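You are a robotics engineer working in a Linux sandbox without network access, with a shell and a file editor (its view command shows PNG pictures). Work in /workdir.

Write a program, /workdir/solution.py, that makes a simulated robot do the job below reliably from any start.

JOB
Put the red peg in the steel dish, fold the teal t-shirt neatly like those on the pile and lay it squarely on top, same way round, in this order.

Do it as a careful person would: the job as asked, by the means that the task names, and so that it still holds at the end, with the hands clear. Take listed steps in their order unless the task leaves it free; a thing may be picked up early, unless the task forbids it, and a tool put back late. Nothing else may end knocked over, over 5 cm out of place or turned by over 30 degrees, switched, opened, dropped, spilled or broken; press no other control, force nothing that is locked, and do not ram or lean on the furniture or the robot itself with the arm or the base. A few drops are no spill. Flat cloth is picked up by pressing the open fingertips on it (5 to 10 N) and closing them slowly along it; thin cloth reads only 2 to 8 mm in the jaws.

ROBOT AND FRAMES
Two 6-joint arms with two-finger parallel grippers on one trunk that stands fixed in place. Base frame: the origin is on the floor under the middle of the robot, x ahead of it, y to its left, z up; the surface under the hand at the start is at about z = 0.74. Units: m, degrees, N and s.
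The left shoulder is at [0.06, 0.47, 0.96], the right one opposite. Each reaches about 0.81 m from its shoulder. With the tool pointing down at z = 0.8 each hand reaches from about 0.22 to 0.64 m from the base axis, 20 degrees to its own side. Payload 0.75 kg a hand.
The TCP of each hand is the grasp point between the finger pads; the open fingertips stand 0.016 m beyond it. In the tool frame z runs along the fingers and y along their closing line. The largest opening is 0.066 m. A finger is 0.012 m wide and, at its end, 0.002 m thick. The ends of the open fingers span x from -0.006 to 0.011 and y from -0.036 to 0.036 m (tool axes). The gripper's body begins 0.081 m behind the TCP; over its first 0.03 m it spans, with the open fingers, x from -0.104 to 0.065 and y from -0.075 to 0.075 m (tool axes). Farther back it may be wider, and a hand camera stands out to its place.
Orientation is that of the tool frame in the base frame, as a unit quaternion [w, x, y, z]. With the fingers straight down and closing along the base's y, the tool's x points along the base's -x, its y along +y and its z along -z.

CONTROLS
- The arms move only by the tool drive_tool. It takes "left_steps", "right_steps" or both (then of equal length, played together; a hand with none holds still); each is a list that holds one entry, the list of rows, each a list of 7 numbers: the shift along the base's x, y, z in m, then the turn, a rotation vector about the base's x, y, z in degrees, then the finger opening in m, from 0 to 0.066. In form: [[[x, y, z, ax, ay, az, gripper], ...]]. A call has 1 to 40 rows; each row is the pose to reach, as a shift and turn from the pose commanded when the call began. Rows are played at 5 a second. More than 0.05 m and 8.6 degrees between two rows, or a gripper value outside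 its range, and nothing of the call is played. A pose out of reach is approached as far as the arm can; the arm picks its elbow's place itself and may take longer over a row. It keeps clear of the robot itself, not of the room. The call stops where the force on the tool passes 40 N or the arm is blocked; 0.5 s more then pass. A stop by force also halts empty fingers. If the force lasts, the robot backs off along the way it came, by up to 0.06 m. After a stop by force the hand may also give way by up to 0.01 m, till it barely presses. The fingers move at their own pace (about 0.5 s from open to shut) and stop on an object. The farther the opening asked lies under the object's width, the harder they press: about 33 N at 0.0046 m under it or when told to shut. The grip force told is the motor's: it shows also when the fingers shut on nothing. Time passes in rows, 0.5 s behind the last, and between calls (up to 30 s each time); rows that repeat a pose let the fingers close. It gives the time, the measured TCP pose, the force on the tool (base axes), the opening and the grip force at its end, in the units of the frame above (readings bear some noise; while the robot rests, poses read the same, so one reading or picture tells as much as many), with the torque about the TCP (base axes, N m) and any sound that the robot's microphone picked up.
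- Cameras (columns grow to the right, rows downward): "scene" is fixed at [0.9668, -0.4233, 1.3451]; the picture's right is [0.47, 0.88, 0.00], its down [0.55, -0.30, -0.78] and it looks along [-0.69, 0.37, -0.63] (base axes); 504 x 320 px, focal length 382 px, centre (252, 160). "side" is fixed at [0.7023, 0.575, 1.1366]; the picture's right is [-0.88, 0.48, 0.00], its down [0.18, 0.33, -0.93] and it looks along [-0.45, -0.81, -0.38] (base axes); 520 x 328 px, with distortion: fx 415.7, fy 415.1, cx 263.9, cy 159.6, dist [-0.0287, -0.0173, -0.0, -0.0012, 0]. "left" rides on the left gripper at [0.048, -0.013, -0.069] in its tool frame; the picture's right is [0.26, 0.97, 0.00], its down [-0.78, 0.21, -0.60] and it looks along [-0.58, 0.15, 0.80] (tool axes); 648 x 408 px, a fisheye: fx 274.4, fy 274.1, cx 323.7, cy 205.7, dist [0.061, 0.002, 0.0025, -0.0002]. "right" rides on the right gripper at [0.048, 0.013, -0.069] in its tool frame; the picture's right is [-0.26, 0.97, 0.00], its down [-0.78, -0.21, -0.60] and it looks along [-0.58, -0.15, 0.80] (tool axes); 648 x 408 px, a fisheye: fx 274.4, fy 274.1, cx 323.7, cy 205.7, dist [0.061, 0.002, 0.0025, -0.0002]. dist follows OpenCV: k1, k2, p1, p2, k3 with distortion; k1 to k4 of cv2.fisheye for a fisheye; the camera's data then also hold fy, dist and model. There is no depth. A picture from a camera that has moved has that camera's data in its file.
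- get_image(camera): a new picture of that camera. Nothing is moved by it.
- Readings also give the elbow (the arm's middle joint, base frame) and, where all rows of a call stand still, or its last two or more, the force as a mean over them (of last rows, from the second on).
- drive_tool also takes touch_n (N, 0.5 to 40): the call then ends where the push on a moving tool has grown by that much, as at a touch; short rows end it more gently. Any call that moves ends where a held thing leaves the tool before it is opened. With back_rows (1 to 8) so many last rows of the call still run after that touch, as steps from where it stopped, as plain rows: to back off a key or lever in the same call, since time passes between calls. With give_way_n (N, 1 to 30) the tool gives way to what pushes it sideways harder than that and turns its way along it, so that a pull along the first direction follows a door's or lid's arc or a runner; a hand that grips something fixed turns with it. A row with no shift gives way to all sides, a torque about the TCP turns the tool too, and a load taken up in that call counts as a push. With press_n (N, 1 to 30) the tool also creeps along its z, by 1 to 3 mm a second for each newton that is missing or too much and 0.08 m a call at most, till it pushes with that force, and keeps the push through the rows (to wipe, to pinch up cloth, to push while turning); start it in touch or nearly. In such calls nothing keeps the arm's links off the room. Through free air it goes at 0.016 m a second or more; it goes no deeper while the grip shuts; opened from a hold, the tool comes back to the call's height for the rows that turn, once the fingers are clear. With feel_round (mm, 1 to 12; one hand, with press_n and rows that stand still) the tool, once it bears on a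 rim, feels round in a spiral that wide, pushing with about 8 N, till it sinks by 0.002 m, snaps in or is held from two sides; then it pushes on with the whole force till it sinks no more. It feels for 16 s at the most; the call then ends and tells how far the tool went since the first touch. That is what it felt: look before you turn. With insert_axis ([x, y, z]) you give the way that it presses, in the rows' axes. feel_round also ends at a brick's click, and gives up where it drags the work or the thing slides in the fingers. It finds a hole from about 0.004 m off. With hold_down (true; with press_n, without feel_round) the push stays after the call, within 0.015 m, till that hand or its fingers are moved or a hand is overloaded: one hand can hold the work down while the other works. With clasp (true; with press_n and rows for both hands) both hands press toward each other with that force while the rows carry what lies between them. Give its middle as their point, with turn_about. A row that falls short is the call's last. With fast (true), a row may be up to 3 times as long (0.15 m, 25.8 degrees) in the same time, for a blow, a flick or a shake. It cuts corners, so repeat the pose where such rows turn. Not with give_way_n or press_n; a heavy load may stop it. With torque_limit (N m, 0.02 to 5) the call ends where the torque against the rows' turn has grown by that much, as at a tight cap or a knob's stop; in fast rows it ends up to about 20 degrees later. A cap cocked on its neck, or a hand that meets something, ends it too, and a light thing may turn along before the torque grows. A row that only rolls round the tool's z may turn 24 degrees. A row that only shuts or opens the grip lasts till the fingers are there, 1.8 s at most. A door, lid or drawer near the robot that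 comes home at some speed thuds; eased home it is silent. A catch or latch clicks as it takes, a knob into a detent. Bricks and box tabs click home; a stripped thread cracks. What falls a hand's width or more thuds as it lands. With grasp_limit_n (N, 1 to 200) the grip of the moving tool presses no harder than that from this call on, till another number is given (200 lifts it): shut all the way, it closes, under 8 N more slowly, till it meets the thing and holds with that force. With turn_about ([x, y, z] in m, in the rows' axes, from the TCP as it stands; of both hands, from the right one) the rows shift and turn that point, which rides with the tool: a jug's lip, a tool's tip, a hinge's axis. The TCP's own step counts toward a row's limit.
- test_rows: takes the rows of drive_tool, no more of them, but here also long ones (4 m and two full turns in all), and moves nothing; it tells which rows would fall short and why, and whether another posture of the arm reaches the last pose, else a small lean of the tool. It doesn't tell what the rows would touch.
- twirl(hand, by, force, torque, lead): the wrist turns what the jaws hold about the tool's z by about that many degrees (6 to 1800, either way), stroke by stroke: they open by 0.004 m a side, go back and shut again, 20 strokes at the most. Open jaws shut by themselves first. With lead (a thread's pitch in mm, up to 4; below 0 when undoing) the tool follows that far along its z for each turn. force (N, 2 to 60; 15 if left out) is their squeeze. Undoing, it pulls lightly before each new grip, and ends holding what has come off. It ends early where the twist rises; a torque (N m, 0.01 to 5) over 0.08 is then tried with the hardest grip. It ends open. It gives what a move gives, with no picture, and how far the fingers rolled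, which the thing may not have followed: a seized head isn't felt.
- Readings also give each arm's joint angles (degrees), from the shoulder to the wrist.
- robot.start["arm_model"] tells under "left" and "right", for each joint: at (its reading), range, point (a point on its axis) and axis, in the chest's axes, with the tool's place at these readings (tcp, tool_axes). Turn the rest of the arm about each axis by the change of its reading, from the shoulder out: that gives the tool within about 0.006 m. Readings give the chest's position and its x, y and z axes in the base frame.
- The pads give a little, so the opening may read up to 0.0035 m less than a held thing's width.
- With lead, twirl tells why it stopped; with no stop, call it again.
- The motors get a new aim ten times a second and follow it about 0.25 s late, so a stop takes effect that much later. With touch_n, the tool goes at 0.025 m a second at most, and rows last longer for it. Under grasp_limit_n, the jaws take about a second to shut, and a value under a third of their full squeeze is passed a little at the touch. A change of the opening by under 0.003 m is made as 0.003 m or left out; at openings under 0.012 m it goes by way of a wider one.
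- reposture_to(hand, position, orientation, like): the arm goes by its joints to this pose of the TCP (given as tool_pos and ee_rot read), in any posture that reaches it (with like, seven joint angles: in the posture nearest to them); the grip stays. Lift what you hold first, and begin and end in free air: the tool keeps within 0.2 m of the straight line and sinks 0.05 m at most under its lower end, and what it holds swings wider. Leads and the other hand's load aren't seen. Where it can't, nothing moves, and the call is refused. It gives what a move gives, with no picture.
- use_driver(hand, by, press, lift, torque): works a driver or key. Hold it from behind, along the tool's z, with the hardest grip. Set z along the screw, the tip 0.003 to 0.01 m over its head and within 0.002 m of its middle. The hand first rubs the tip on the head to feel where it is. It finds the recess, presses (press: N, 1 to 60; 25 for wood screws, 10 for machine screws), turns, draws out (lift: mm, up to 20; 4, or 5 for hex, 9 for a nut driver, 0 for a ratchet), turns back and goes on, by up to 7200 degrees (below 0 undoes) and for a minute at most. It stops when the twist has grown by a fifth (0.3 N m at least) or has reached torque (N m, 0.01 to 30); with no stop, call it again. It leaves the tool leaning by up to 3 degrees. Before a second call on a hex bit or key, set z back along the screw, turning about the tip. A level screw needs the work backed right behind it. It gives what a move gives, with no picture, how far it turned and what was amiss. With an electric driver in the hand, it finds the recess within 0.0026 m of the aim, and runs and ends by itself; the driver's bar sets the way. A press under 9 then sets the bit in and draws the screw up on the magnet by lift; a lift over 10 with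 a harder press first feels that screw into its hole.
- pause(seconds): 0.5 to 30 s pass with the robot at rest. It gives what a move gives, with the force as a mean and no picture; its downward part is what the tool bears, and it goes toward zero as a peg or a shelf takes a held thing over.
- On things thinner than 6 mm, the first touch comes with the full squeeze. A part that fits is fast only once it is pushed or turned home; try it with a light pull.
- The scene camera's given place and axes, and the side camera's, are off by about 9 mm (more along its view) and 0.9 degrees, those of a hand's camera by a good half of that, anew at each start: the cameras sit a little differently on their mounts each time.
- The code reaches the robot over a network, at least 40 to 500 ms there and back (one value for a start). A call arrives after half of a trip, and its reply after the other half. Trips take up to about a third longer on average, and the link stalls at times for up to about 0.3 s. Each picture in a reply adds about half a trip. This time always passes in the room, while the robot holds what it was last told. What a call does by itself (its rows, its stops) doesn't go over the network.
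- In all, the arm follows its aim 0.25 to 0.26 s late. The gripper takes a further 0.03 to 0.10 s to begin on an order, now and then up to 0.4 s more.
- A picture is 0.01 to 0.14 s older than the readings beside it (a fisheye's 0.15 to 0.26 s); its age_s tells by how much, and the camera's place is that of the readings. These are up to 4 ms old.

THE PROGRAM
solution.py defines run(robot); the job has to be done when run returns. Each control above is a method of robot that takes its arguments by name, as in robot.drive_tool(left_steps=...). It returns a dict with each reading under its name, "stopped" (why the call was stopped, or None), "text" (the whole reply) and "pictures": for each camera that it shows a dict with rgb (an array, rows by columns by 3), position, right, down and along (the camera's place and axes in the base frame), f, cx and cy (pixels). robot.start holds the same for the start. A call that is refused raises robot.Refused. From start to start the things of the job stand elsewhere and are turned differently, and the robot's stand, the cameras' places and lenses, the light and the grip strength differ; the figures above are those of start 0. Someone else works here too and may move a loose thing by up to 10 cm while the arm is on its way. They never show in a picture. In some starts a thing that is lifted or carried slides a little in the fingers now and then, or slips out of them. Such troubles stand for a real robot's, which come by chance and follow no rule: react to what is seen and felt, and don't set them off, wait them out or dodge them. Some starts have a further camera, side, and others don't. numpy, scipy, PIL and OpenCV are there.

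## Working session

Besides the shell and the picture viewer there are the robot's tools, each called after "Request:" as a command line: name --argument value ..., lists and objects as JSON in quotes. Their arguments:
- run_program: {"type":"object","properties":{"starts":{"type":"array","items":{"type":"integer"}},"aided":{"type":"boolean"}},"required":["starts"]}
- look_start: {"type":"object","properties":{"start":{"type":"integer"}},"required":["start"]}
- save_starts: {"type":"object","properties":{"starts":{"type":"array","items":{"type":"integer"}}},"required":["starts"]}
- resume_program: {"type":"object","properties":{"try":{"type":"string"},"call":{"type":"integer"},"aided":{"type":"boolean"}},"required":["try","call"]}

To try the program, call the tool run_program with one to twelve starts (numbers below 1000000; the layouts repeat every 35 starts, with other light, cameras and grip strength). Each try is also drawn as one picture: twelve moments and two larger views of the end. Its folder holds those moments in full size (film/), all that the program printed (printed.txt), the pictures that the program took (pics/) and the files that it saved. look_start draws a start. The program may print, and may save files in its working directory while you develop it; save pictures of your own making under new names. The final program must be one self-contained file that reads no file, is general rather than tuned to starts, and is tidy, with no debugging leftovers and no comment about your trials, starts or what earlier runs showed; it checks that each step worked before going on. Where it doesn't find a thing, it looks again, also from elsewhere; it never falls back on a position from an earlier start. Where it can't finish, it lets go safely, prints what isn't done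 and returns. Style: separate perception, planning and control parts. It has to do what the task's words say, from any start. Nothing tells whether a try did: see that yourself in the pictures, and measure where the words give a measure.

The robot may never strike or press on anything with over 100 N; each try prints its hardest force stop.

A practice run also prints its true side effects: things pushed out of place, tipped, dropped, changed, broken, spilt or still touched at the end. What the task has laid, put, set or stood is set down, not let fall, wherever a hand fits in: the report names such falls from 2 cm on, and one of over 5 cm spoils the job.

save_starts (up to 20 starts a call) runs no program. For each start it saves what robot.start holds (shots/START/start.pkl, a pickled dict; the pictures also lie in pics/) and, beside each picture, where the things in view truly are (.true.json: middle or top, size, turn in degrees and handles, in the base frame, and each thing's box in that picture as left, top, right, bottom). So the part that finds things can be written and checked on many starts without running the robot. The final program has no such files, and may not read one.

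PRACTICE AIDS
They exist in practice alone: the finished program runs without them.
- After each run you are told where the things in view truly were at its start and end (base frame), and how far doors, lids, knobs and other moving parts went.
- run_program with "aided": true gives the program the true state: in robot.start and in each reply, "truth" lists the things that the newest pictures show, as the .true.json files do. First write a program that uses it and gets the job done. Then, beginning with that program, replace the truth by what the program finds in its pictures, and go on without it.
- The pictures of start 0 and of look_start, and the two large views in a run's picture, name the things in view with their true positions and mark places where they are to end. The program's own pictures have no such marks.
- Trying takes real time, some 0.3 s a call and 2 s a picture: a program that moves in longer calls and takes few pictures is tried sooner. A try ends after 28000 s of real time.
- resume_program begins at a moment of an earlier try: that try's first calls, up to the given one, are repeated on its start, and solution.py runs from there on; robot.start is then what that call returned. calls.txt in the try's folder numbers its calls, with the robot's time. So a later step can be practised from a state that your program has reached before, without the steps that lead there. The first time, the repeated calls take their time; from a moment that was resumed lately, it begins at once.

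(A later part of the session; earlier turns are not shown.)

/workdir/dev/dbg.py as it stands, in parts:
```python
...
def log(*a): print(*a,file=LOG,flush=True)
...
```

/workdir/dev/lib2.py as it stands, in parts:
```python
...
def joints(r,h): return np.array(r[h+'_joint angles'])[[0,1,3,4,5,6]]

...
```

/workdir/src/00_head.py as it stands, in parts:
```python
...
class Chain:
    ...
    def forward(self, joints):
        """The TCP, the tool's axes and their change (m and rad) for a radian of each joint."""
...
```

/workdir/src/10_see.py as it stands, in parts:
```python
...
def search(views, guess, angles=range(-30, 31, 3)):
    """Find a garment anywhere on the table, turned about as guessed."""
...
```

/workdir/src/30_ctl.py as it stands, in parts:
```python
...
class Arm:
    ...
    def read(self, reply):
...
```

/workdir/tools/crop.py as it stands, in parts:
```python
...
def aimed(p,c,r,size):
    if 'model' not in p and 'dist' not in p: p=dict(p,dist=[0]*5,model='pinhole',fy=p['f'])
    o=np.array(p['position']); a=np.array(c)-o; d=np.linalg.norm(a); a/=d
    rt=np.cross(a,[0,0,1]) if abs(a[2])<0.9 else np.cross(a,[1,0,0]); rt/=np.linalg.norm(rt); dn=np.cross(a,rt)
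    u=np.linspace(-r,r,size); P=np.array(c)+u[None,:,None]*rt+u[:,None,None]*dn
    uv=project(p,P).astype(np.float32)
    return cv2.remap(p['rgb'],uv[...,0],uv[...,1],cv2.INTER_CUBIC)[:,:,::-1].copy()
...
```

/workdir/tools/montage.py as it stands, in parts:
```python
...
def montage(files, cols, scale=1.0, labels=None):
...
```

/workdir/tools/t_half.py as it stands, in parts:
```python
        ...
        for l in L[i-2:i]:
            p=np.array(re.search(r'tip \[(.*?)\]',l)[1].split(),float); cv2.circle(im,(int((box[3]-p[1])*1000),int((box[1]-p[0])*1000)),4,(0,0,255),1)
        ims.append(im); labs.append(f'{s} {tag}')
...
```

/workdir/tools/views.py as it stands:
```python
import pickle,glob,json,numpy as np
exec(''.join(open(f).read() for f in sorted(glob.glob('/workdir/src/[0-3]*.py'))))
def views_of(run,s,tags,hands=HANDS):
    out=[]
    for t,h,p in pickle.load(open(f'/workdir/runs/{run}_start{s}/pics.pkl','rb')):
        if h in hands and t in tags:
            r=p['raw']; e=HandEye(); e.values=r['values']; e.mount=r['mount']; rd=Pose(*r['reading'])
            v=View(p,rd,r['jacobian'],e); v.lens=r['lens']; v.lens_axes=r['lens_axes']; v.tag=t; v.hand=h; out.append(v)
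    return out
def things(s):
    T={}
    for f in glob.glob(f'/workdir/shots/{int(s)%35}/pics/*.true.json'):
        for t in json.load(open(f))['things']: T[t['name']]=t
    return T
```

```bash
cd /workdir && python3 - <<'E'
import pickle,numpy as np,re
np.set_printoptions(suppress=True,linewidth=200,precision=1)
for k in (0,2,11):
    JL=pickle.load(open(f'runs/019_start{k}/joints.pkl','rb'))
    L=[l for l in open(f'runs/019_start{k}/log.txt').read().split('\n') if l.startswith(('t=','=='))]
    i=0;tag=''
    for l in L:
        if l.startswith('=='): tag=l; continue
        if tag in('== pile',) or (tag=='== return' and k==0): print(k,l[:62],JL[i][2],JL[i][3],JL[i][4]-JL[i][3])
        i+=1
E
python3 tools/crop.py 019 9 4 390 half:left:0:0.38,0,0.76,0.25 half:right:0:0.38,0,0.76,0.25 bundle:left:0:0.38,0.05,0.76,0.25 pile:scene:0:0.38,0,0.76,0.3
```

```text
0 t=231.7 right tip [ 0.366 -0.433  1.066] err [4. 2. 5.] dR [ 0 True [  7.   -3.2  89.5  -1.1 101.8  10.9] [-0.1 -0.4  1.7 -0.5 -0.8 -0.9]
0 t=236.7 right tip [ 0.354 -0.542  0.854] err [ 1.  3. -3.] dR  True [ -27.1   10.7  118.9   20.6   68.2 -129.7] [-0.4 -1.4  0.9 -0.4 -1.2 -0.5]
0 t=238.3 right tip [ 0.347 -0.541  0.77 ] err [-6.  5. -2.] dR  True [ -27.4   21.7  123.9   24.1   53.2 -137.7] [-0.1 -0.1 -0.9 -0.2 -0.4  0.2]
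0 t=239.9 right tip [ 0.347 -0.543  0.745] err [-6.  3. -2.] dR  True [ -27.5   25.8  124.    25.5   48.8 -140. ] [ 0.   0.  -1.   0.1  0.3 -0.2]
0 t=242.6 right tip [ 0.35  -0.474  0.748] err [ 1. -3.  1.] dR  True [ -15.8   22.3  130.    32.5   42.9 -135.1] [ 0.3  0.2  0.3  0.7 -0.2 -1. ]
0 t=244.6 right tip [ 0.348 -0.398  0.752] err [ 3. -4.  5.] dR  True [  -1.5   19.8  133.6   40.1   37.4 -128.4] [ 0.5  1.1  0.3  1.6 -0.3 -1.9]
0 t=246.5 right tip [ 0.35  -0.319  0.755] err [ 8. -2.  8.] dR  True [  13.7   20.   132.4   46.6   32.7 -120.2] [ 0.4  1.3  0.7  1.9 -0.2 -1.8]
0 t=248.0 right tip [ 0.35  -0.311  0.754] err [0. 0. 0.] dR [0. False [  15.1   20.3  132.1   47.3   32.  -119.4] [0. 0. 0. 0. 0. 0.]
0 t=251.1 right tip [ 0.344 -0.281  0.755] err [0. 0. 0.] dR [0. False [  20.8   20.5  131.4   49.1   30.4 -115.4] [0. 0. 0. 0. 0. 0.]
0 t=319.6 right tip [ 0.362 -0.27   1.04 ] err [ 3. -3. -1.] dR  True [32.4  6.9 82.3  0.6 98.5 35.2] [ 0.  -0.2  0.2  1.1 -0.2  0.5]
0 t=322.9 left tip [ 0.34  -0.05   0.857] err [-5.  3. -1.] dR [ True [ 54.7  34.9  83.   36.4  37.7 -61.5] [ 0.   0.1 -0.1  0.4 -1.8 -1.3]
0 t=324.7 left tip [ 0.339 -0.049  0.773] err [-5.  4.  0.] dR [ True [ 54.8  43.3  86.1  49.2  28.3 -77.1] [-0.   0.8 -1.5 -0.8 -0.3  0.5]
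0 t=326.5 left tip [ 0.342 -0.051  0.747] err [-2.  2. -1.] dR [ True [ 54.8  46.9  84.9  51.8  26.4 -80.6] [-0.   0.3 -0.6  0.6 -0.1 -0.6]
0 t=329.5 left tip [ 0.349 -0.105  0.752] err [4. 1. 4.] dR [-0. True [ 57.6  54.1  68.7  40.2  30.5 -65.6] [ 0.4  0.2  0.4  0.1 -0.6  0.4]
0 t=333.5 left tip [ 0.352 -0.095  0.868] err [ 7. -3. -0.] dR [ True [ 56.9  41.5  68.6  29.7  41.3 -53. ] [ 0.4 -1.3  2.6  1.1 -1.3 -1. ]
0 t=337.9 left tip [0.338 0.298 1.043] err [ 2. -3.  3.] dR [ 1. True [30.9 -0.5 91.1  1.4 96.3 28.6] [-1.4 -0.5  1.3  1.8 -0.6 -1. ]
0 t=341.8 right tip [ 0.344 -0.094  0.856] err [-2. -1. -1.] dR  True [ 60.5  48.6  54.5 -17.8 102.9 153.2] [-0.7 -1.3  1.5  1.6 -2.3 -0.1]
0 t=343.6 right tip [ 0.34  -0.096  0.768] err [-5. -3. -4.] dR  True [ 60.3  54.   61.1 -16.2  90.1 156.1] [-0.5  0.1 -1.3  0.3  0.2 -0.4]
0 t=345.4 right tip [ 0.341 -0.097  0.745] err [-4. -4. -2.] dR  True [ 60.1  56.4  61.2 -16.1  87.8 156.3] [-0.3  0.2 -1.2  0.2 -0.1 -0. ]
0 t=348.5 right tip [ 0.345 -0.168  0.748] err [ 2. -2.  0.] dR  True [ 55.9  46.2  82.  -19.4  77.2 154.7] [ 0.3  0.3 -0.3 -0.   0.4  1. ]
0 t=351.4 right tip [ 0.344 -0.24   0.751] err [2. 2. 3.] dR [0. True [ 51.5  38.6  98.1 -24.2  69.6 154.1] [ 0.2  0.6  0.2 -0.3  0.4  1.1]
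0 t=353.5 right tip [ 0.342 -0.311  0.754] err [2. 7. 6.] dR [ 1 True [ 46.3  32.6 111.4 -30.7  63.2 154.4] [-0.3  1.2  0.5 -0.7  0.1  1. ]
0 t=354.9 right tip [ 0.343 -0.329  0.754] err [3. 5. 6.] dR [ 1 True [ 44.9  31.7 114.1 -32.7  62.  155.1] [-0.2  1.2  0.2 -0.3  0.   0.4]
0 t=358.9 right tip [ 0.338 -0.316  0.866] err [-1.  4. -1.] dR  True [ 46.3  18.1 108.7 -27.8  80.9 146. ] [-0.2 -0.8  1.2 -1.1 -0.9  0. ]
2 t=190.7 right tip [ 0.355 -0.413  1.061] err [1. 2. 0.] dR [ 0 True [ 8.9 -4.7 92.   4.  98.1  9.6] [ 0.2  0.2 -0.1 -0.9  0.6 -0.2]
2 t=194.6 right tip [ 0.329 -0.523  0.85 ] err [-7.  4. -7.] dR  True [ -27.7    6.4  125.8   26.    62.6 -130.4] [-0.  -1.1 -0.6  0.2 -0.7 -0.8]
2 t=195.8 right tip [ 0.334 -0.526  0.771] err [-3.  2. -1.] dR  True [ -27.6   18.8  128.5   30.8   47.7 -139.2] [-0.1 -0.2  0.1  0.6 -0.6 -1.3]
2 t=197.0 right tip [ 0.335 -0.526  0.746] err [-2.  1. -1.] dR  True [ -27.6   23.1  129.    33.3   43.  -143.3] [-0.1 -0.  -0.4  0.1  0.1 -0.1]
2 t=198.9 right tip [ 0.337 -0.455  0.752] err [ 2. -2.  5.] dR  True [ -14.4   19.1  134.8   40.5   36.9 -137. ] [-0.3  1.2  0.   1.4 -0.  -2.2]
2 t=200.7 right tip [ 0.337 -0.382  0.753] err [ 3. -4.  6.] dR  True [   0.3   17.7  137.6   50.4   31.  -132.4] [ 0.4  1.5 -0.4  0.6  0.4 -0.7]
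2 t=202.0 right tip [ 0.338 -0.355  0.753] err [0. 0. 0.] dR [0. False [   5.6   17.8  137.2   53.1   29.4 -129.5] [0. 0. 0. 0. 0. 0.]
2 t=203.2 right tip [ 0.339 -0.311  0.755] err [0. 0. 0.] dR [0. False [  14.3   18.6  135.3   56.2   27.5 -123.3] [0. 0. 0. 0. 0. 0.]
2 t=204.9 right tip [ 0.336 -0.283  0.755] err [0. 0. 0.] dR [0. False [  19.6   19.2  134.3   58.3   25.7 -119.9] [0. 0. 0. 0. 0. 0.]
11 t=197.1 right tip [ 0.364 -0.41   1.066] err [4. 1. 5.] dR [ 0 True [10.6 -3.1 91.2 -0.5 99.4 13.4] [ 0.4 -0.6  1.8 -0.8 -0.8 -0.5]
11 t=201.5 right tip [ 0.352 -0.522  0.857] err [ 0.  4. -1.] dR  True [ -27.    11.2  121.8   25.3   68.1 -133. ] [-0.2 -1.2  1.  -0.3 -2.  -0.8]
11 t=202.8 right tip [ 0.346 -0.521  0.771] err [-6.  4. -1.] dR  True [ -27.    23.   126.1   29.3   52.9 -141.8] [-0.2  0.1 -0.9  0.1 -0.3 -0.7]
11 t=204.1 right tip [ 0.347 -0.523  0.746] err [-5.  3. -2.] dR  True [ -27.2   27.5  125.9   31.4   49.2 -145.7] [-0.  -0.1 -0.8 -0.2  0.   0.2]
11 t=206.2 right tip [ 0.347 -0.454  0.748] err [-1. -2.  0.] dR  True [ -15.4   24.3  132.    39.7   42.6 -142.3] [ 0.2  0.2 -0.1  0.7  0.3 -0.8]
11 t=207.9 right tip [ 0.343 -0.381  0.747] err [-0. -4. -0.] dR  True [  -1.2   23.   135.2   49.6   37.  -138.3] [ 0.4  0.2  0.   1.2  0.3 -1.2]
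11 t=209.6 right tip [ 0.346 -0.304  0.75 ] err [ 7. -3.  3.] dR  True [  13.7   22.9  133.7   58.2   32.  -132.1] [ 0.4  0.6  0.6  1.4  0.6 -1.4]
11 t=211.1 right tip [ 0.339 -0.243  0.747] err [ 4. -2. -0.] dR  True [  24.8   25.   130.1   61.5   29.2 -124.5] [ 0.4 -0.1  0.6  1.8  0.2 -1.5]
11 t=213.5 right tip [ 0.337 -0.254  0.868] err [ 1. -1.  0.] dR  True [ 22.8   4.2 128.2  37.5  44.8 -97.4] [ 0.1 -0.3  0.6  1.  -0.3 -0. ]
```

View /workdir/viz/m1.png

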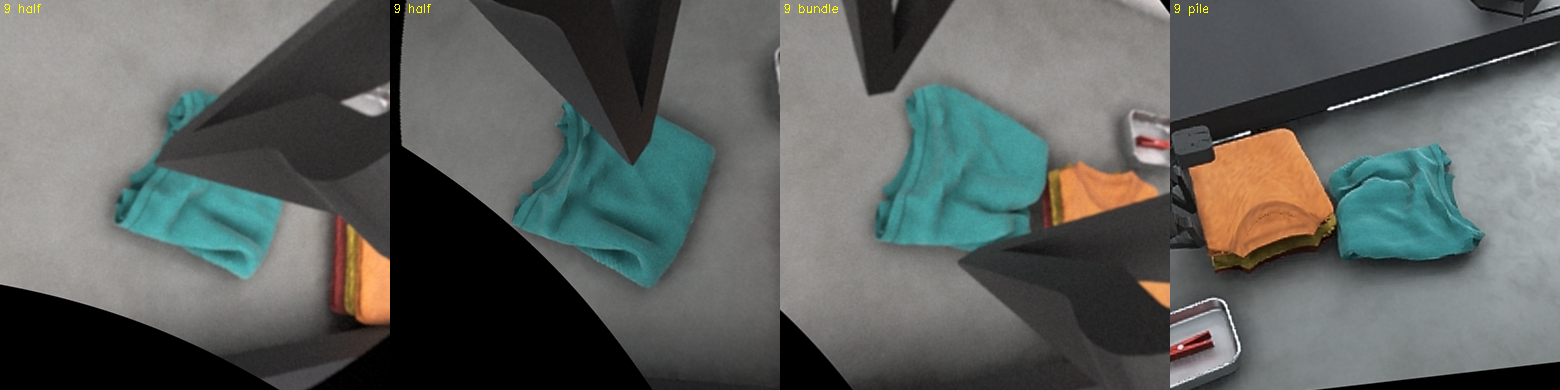

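```bash
cd /workdir && python3 - <<'E'
import sys,pickle; sys.path.insert(0,'tools')
from geo import *; from montage import montage
from crop import aimed
ims=[];labs=[]
for k in (0,3,6,11):
    A=pickle.load(open(f'runs/019_start{k}/pics.pkl','rb'))
    R=[p for t,c,p in A if t=='pile' and c=='right']; S=[p for t,c,p in A if t=='pile' and c=='scene']
    for p in R[1:3]: ims.append(cv2.resize(p['rgb'][:,60:588,::-1],(505,390))); labs.append(str(k))
    ims.append(cv2.resize(aimed(S[0],(0.34,-0.28,0.8),0.12,390),(505,390))); labs.append(str(k))
cv2.imwrite('viz/m1.png',montage(ims,3,1.0,labs))
E
```

```text
(no output)
```

View /workdir/viz/m1.png

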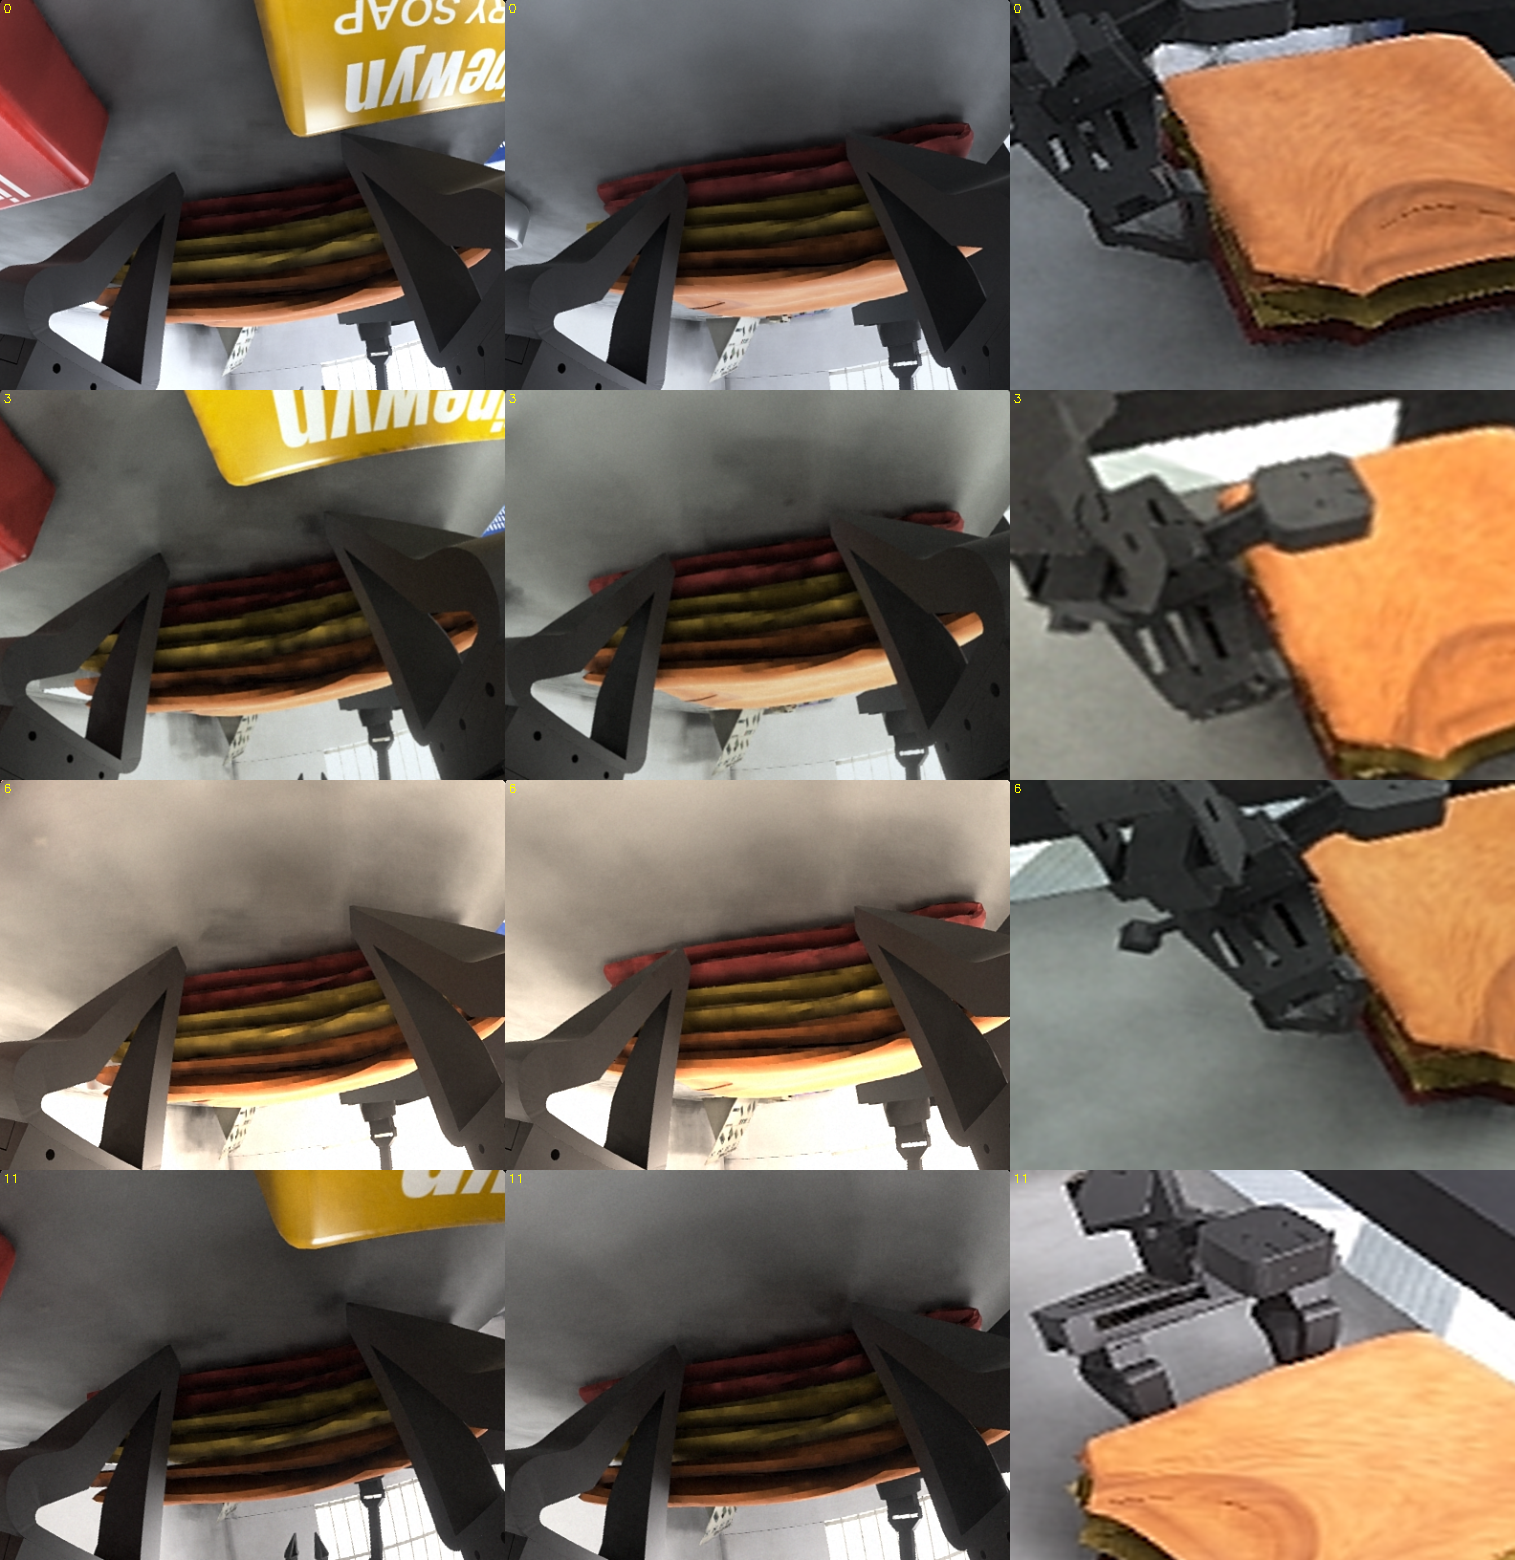

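```bash
cd /workdir && cat tools/dry.py | head -60; python3 - <<'E'
import pickle,numpy as np,re,sys
np.set_printoptions(suppress=True,linewidth=200,precision=2)
ns={}; exec(open('src/00_head.py').read(),ns)
start=pickle.load(open('shots/0/start.pkl','rb'))
ch={h:ns['Chain'](start,h) for h in('left','right')}
LAG=np.array([0.25, 1.1, 0.9, 0.7, 0.6, 0.5])
for k in (0,2,3,9,11):
    JL=pickle.load(open(f'runs/019_start{k}/joints.pkl','rb'))
    L=[l for l in open(f'runs/019_start{k}/log.txt').read().split('\n') if l.startswith('t=')]
    A=[];b=[]
    for l,j in zip(L,JL):
        F=np.array(re.search(r'F \[(.*?)\]',l)[1].split(),float); z=float(re.search(r'tip \[(.*?)\]',l)[1].split()[2])
        if j[1] or not j[2] or z<0.775: continue
        J=ch[j[0]].forward(j[3])[2]; G=np.linalg.inv(J.T)[:3]
        A.append(G*(j[5]/LAG)); b.append(F)
    A=np.vstack(A);b=np.concatenate(b); t=np.linalg.lstsq(A,b,rcond=None)[0]
    print(k,'tau',t,'res',np.std(b-A@t).round(1),'of',np.std(b).round(1))
    for q0,q1 in (([13.7,20,132.4,46.6,32.7,-120.2],[20.8,20.5,131.4,49.1,30.4,-115.4]),([13.7,22.9,133.7,58.2,32,-132.1],[24.8,25,130.1,61.5,29.2,-124.5])):
        G=np.linalg.inv(ch['right'].forward(np.array(q0))[2].T)[:3]; print('   ',G@(t*np.sign(np.subtract(q1,q0))))
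print(G)
E
```

```text
# offline check: perfect robot, perception stubbed out
import sys,os,pickle,numpy as np,importlib.util,json,glob
from scipy.spatial.transform import Rotation as Rot
class Fake:
    class Refused(Exception): pass
    def __init__(s,k,S):
        s.start=pickle.load(open(f'/workdir/shots/{k}/start.pkl','rb')); s.T={}; s.S=S
        for f in glob.glob(f'/workdir/shots/{k}/pics/*.true.json'):
            for t in json.load(open(f))['things']: s.T[t['name']]=t
        s.r=dict(s.start); s.r['text']=''; s.r['stopped']=None; s.K={h:S.Chain(s.start,h) for h in S.HANDS}
    def drive_tool(s,left_steps=None,right_steps=None,**kw):
        r=dict(s.r); tr={}
        for h,st in(('left',left_steps),('right',right_steps)):
            q=r[h+'_ee_rot']; R=Rot.from_quat([*q[1:],q[0]]); p=np.array(r[h+'_tool_pos']); tr[h]=[(p,R)]*40
            if st:
                a=np.array(st[0]); n=len(a); assert n<=40
                assert np.linalg.norm(np.diff(np.vstack([np.zeros(3),a[:,:3]]),axis=0),axis=1).max()<=0.05
                tr[h]=[(p+x[:3],Rot.from_rotvec(x[3:6],degrees=True)*R) for x in a]
                j=np.array(r[h+'_joint angles'])[[0,1,3,4,5,6]]
                for p,R in tr[h][::3]+tr[h][-1:]: j=s.K[h].inverse(s.S.Pose(p,R.as_matrix(),0),j)[0]
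                r[h+'_joint angles']=np.insert(j,2,0)
                r[h+'_tool_pos']=p.tolist(); q=R.as_quat(); r[h+'_ee_rot']=[q[3],*q[:3]]; r[h+'_width']=max(0.003,a[-1,6])
        B=np.array([[x,y,z] for x,yy in((-0.104,0.04),(-0.07,0.04),(-0.03,0.075),(0,0.075),(0.035,0.075),(0.065,0.035)) for y in(-yy,-yy/2,0,yy/2,yy) for z in(-0.081,-0.105,-0.13,-0.15)]+[[0,y,z] for y in(-.036,.036) for z in(0.016,-0.03)])
        g=min(np.linalg.norm((tr['left'][i][0]+tr['left'][i][1].apply(B))[:,None]-(tr['right'][i][0]+tr['right'][i][1].apply(B)),axis=-1).min() for i in range(n))
        if g<0.035: s.S.log('  HANDS CLOSE',round(g,3))
        r['clock']+=n*0.2+0.6; s.r=r; return r
    def get_image(s,camera): return {'pictures':s.start['pictures'],'text':''}
    def pause(s,seconds): return s.r
for k in map(int,sys.argv[1].split(',')):
    os.chdir('/tmp'); sp=importlib.util.spec_from_file_location('S','/workdir/solution.py'); S=importlib.util.module_from_spec(sp); sp.loader.exec_module(S)
    f=Fake(k,S); sh=f.T['teal t-shirt']; oc=np.array(sh['own_corners'])[:,:2]; hem=(oc[0]+oc[1])/2
    S.Arm.LAG=np.zeros(6); S.dump=lambda:0; S.find_mount=lambda v:np.zeros(3); S.FAKE=f
    S.calibrate=lambda v,e:(S.Garment(S.Frame(hem,S.bearing(np.array(sh['neck'][:2])-hem)),1.0),1.0)
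    S.align=lambda v,g,**k:(g,1.0); S.search=lambda v,g,*a,**k:(g,1.0)
    if os.path.exists('/workdir/tools/stubs.py'): exec(open('/workdir/tools/stubs.py').read())
    S.run(f); t=''; bad={}
    for l in open('/tmp/log.txt').read().split('\n'):
        if l.startswith('=='): t=l
        if l.startswith(('  UNR','  PLA','  TAB','  HAN','  WRI','  ROL')): bad.setdefault((t,*l.split()[:2]),[]).append(l)
    print('start',k,'clock %.0f'%f.r['clock']); [print('  ',k[0],len(b),b[len(b)//2]) for k,b in bad.items()]
0 tau [-0.22 -2.17 -1.38 -0.49 -0.28  0.08] res 4.0 of 9.5
    [-6.75 -3.23 10.28]
    [-5.76 -3.42 11.2 ]
2 tau [-0.28 -2.14 -1.3   0.67 -0.79  0.21] res 4.1 of 9.2
    [-8.23 -2.54  7.53]
    [-8.24 -2.24  7.46]
3 tau [-0.17 -2.59 -1.37  0.65 -0.72 -0.32] res 3.7 of 9.4
    [-10.51  -3.75   6.62]
    [-10.91  -3.22   6.28]
9 tau [-0.26 -2.11 -1.15 -0.27 -0.64 -0.11] res 3.7 of 8.7
    [-6.15 -3.73  9.2 ]
    [-5.63 -3.76  9.56]
11 tau [-0.24 -2.25 -1.4  -0.11 -0.11 -0.12] res 3.5 of 9.4
    [-8.64 -3.47  7.83]
    [-8.12 -3.37  8.46]
[[-0.82  1.5  -3.65 -3.4   1.41  3.13]
 [ 3.34  0.36 -0.89  1.23 -0.85  2.16]
 [-0.   -3.56  0.29 -4.45  1.72  5.24]]
```

```bash
cd /workdir && cat tools/hand.py | head -20; python3 tools/hand.py 019 0,3,2,4,7 6 260 "half hover:left:0:0.1" "half pinch:left:0:0.07" "half over:left:0:0.07" "half hover:right:0:0.1" "half pinch:right:0:0.07" "half over:right:0:0.07"; for k in 0 3 2 4 7; do echo "-- $k"; awk '/^== half hover/{f=1} /^== half$/{f=0} f' runs/019_start$k/log.txt | grep -E "local|dragged|w 0.0[01]" | cut -c1-120 | sed -n '1,4p;7,9p'; done
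```

```text
import sys,pickle; sys.path.insert(0,'tools')
from geo import *; from montage import montage
# hand.py run starts cols size tag:cam:i:r ... : view of the hand camera, level, aimed at a point just under the fingertips
run,starts,cols,size=sys.argv[1],sys.argv[2].split(','),int(sys.argv[3]),int(sys.argv[4]); ims=[];labs=[]
for s in starts:
    A=pickle.load(open(f'runs/{run}_start{s}/pics.pkl','rb'))
    for spec in sys.argv[5:]:
        t,cam,i,r=spec.split(':'); L=[p for tag,k,p in A if tag==t and k==cam]
        if not L: ims.append(np.zeros((size,size,3),np.uint8)); labs.append(''); continue
        im=L[int(i)]['rgb'][:,:,::-1]; r=int(r); cx=324+(8 if cam=='left' else -8); y0=max(0,min(408-2*r,235-r))
        ims.append(cv2.resize(im[y0:y0+2*r,cx-r:cx+r],(size,size),interpolation=cv2.INTER_CUBIC)); labs.append(f'{s} {t} {cam[0]}')
cv2.imwrite('viz/m1.png',montage(ims,cols,1.0,labs))
-- 0
  local left [1. 0.]
  local right [1. 0.]
t=183.7 left tip [ 0.325 -0.039  0.745] err [  9. -16.  -5.] dR [-3.2 -1.2 -1.5] F [  1.6 -11.7  12. ] w 0.0038
t=183.7 right tip [ 0.45  -0.109  0.745] err [ 6.  7. -5.] dR [ 0.7 -1.1 -0.7] F [ 2.1 -0.2 12.7] w 0.0029
  dragged [-0.271  0.011] guess 0.26 far [0.449 0.057]
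t=196.6 left tip [0.342 0.054 0.772] err [-7.  6.  3.] dR [-1.   0.8  0.4] F [ 0.7 -2.8  5.1] w 0.0036
t=196.6 right tip [ 0.478 -0.034  0.767] err [-10.  -1.  -2.] dR [ 0.2  1.1 -0. ] F [20.5 19.1 -6.5] w 0.0026
-- 3
  local left [4. 0.]
  local right [3. 1.]
t=149.8 left tip [ 0.318 -0.035  0.753] err [  2. -14.   3.] dR [-2.2 -1.1 -1.6] F [  4.9 -19.4  11. ] w 0.0041
t=149.8 right tip [ 0.442 -0.113  0.745] err [-1.  1. -4.] dR [ 0.  -0.5 -0.5] F [-15.9 -13.   12.2] w 0.0033
  dragged [-0.279  0.015] guess 0.26 far [0.471 0.035]
t=159.9 left tip [0.363 0.039 0.765] err [-8.  7. -4.] dR [ 0.1  1.5 -0.4] F [ 3.9 -4.7  7.1] w 0.0041
t=159.9 right tip [ 0.493 -0.058  0.771] err [-11.   0.   2.] dR [-0.   1.1  0. ] F [2.6 4.6 5.5] w 0.0033
-- 2
  local left [-14.  12.]
  local right [ 3. -0.]
t=149.7 left tip [ 0.316 -0.034  0.744] err [ 12. -19.  -6.] dR [-3.4 -1.2 -0.2] F [  3.6 -17.7  10.8] w 0.0021
t=149.7 right tip [ 0.444 -0.118  0.745] err [-1.  3. -4.] dR [-0.4 -0.2 -0.5] F [-13.7 -11.7  12.4] w 0.0036
  dragged [-0.277 -0.039] guess 0.26 far [0.488 0.022]
t=159.6 left tip [0.376 0.023 0.773] err [-4.  5.  4.] dR [-0.8  1.   0.1] F [ 2.5 -5.2  5.1] w 0.0021
t=159.6 right tip [ 0.524 -0.076  0.763] err [-12.  -2.  -5.] dR [-0.   1.8  0.3] F [8.9 5.8 1.3] w 0.0034
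-- 4
  local left [10.  3.]
  local right [6. 0.]
t=147.4 left tip [ 0.329 -0.033  0.748] err [  5. -11.  -2.] dR [-2.1 -0.9 -1.4] F [  3.7 -17.4  12.1] w 0.0036
t=147.4 right tip [ 0.443 -0.119  0.747] err [-4.  1. -3.] dR [-0.2 -0.3  0.1] F [-15.1 -12.9  12.5] w 0.0036
  dragged [-0.271  0.02 ] guess 0.26 far [0.448 0.058]
t=156.9 left tip [0.341 0.057 0.773] err [-8.  4.  4.] dR [-1.3  0.7  0.3] F [ 2.9 -3.8  4.3] w 0.0036
t=156.9 right tip [ 0.47  -0.037  0.766] err [-10.  -1.  -2.] dR [-0.3  1.3 -0.1] F [13.  13.  -2.5] w 0.0029
-- 7
  local left [11.  8.]
  local right [1. 1.]
t=163.6 left tip [ 0.334 -0.039  0.748] err [  7. -24.  -2.] dR [-3.7 -1.7 -1.7] F [  3.8 -18.8  11.3] w 0.0024
t=163.6 right tip [ 0.452 -0.11   0.746] err [ 7.  6. -3.] dR [ 0.8 -1.3 -0.7] F [-17.7 -13.5  11.5] w 0.0052
  dragged [-0.267  0.022] guess 0.26 far [0.458 0.055]
t=174.7 left tip [0.351 0.053 0.77 ] err [-7.  6.  1.] dR [-1.1  0.8 -0.1] F [ 3.9 -4.   5.7] w 0.0022
t=174.7 right tip [ 0.479 -0.042  0.768] err [-11.  -1.  -1.] dR [0.3 1.2 0.2] F [13.2 11.1 -0.3] w 0.0045Traceback (most recent call last):
  File "/workdir/tools/hand.py", line 10, in <module>
    im=L[int(i)]['rgb'][:,:,::-1]; r=int(r); cx=324+(8 if cam=='left' else -8); y0=max(0,min(408-2*r,235-r))
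                                     ~~~^^^
ValueError: invalid literal for int() with base 10: '0.1'
```

View /workdir/viz/m1.png

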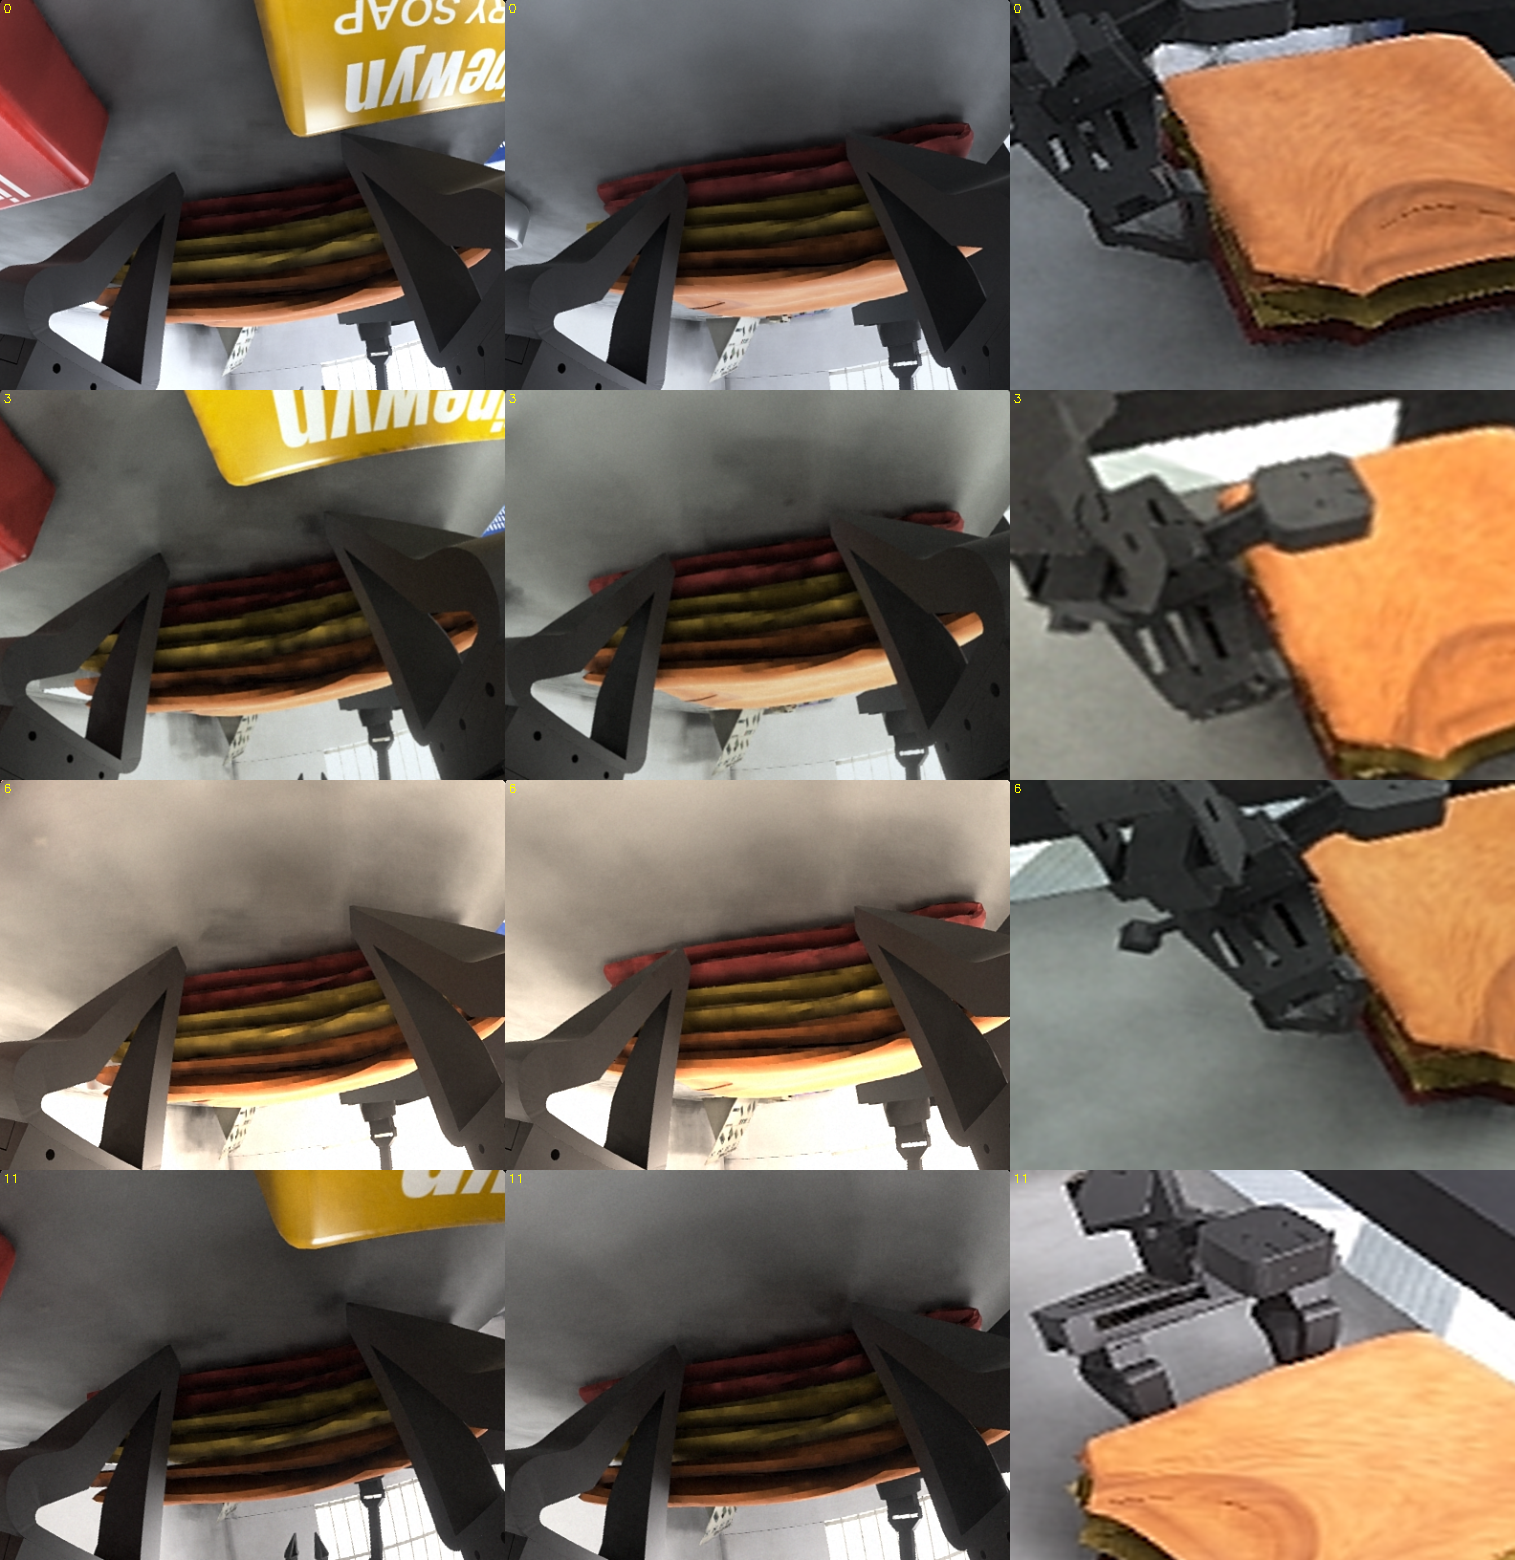

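```bash
cd /workdir && python3 tools/hand.py 019 0,3,2,4,7 6 240 "half hover:left:0:200" "half pinch:left:0:170" "half over:left:0:200" "half hover:right:0:200" "half pinch:right:0:170" "half over:right:0:200" && echo ok
```

```text
ok
```

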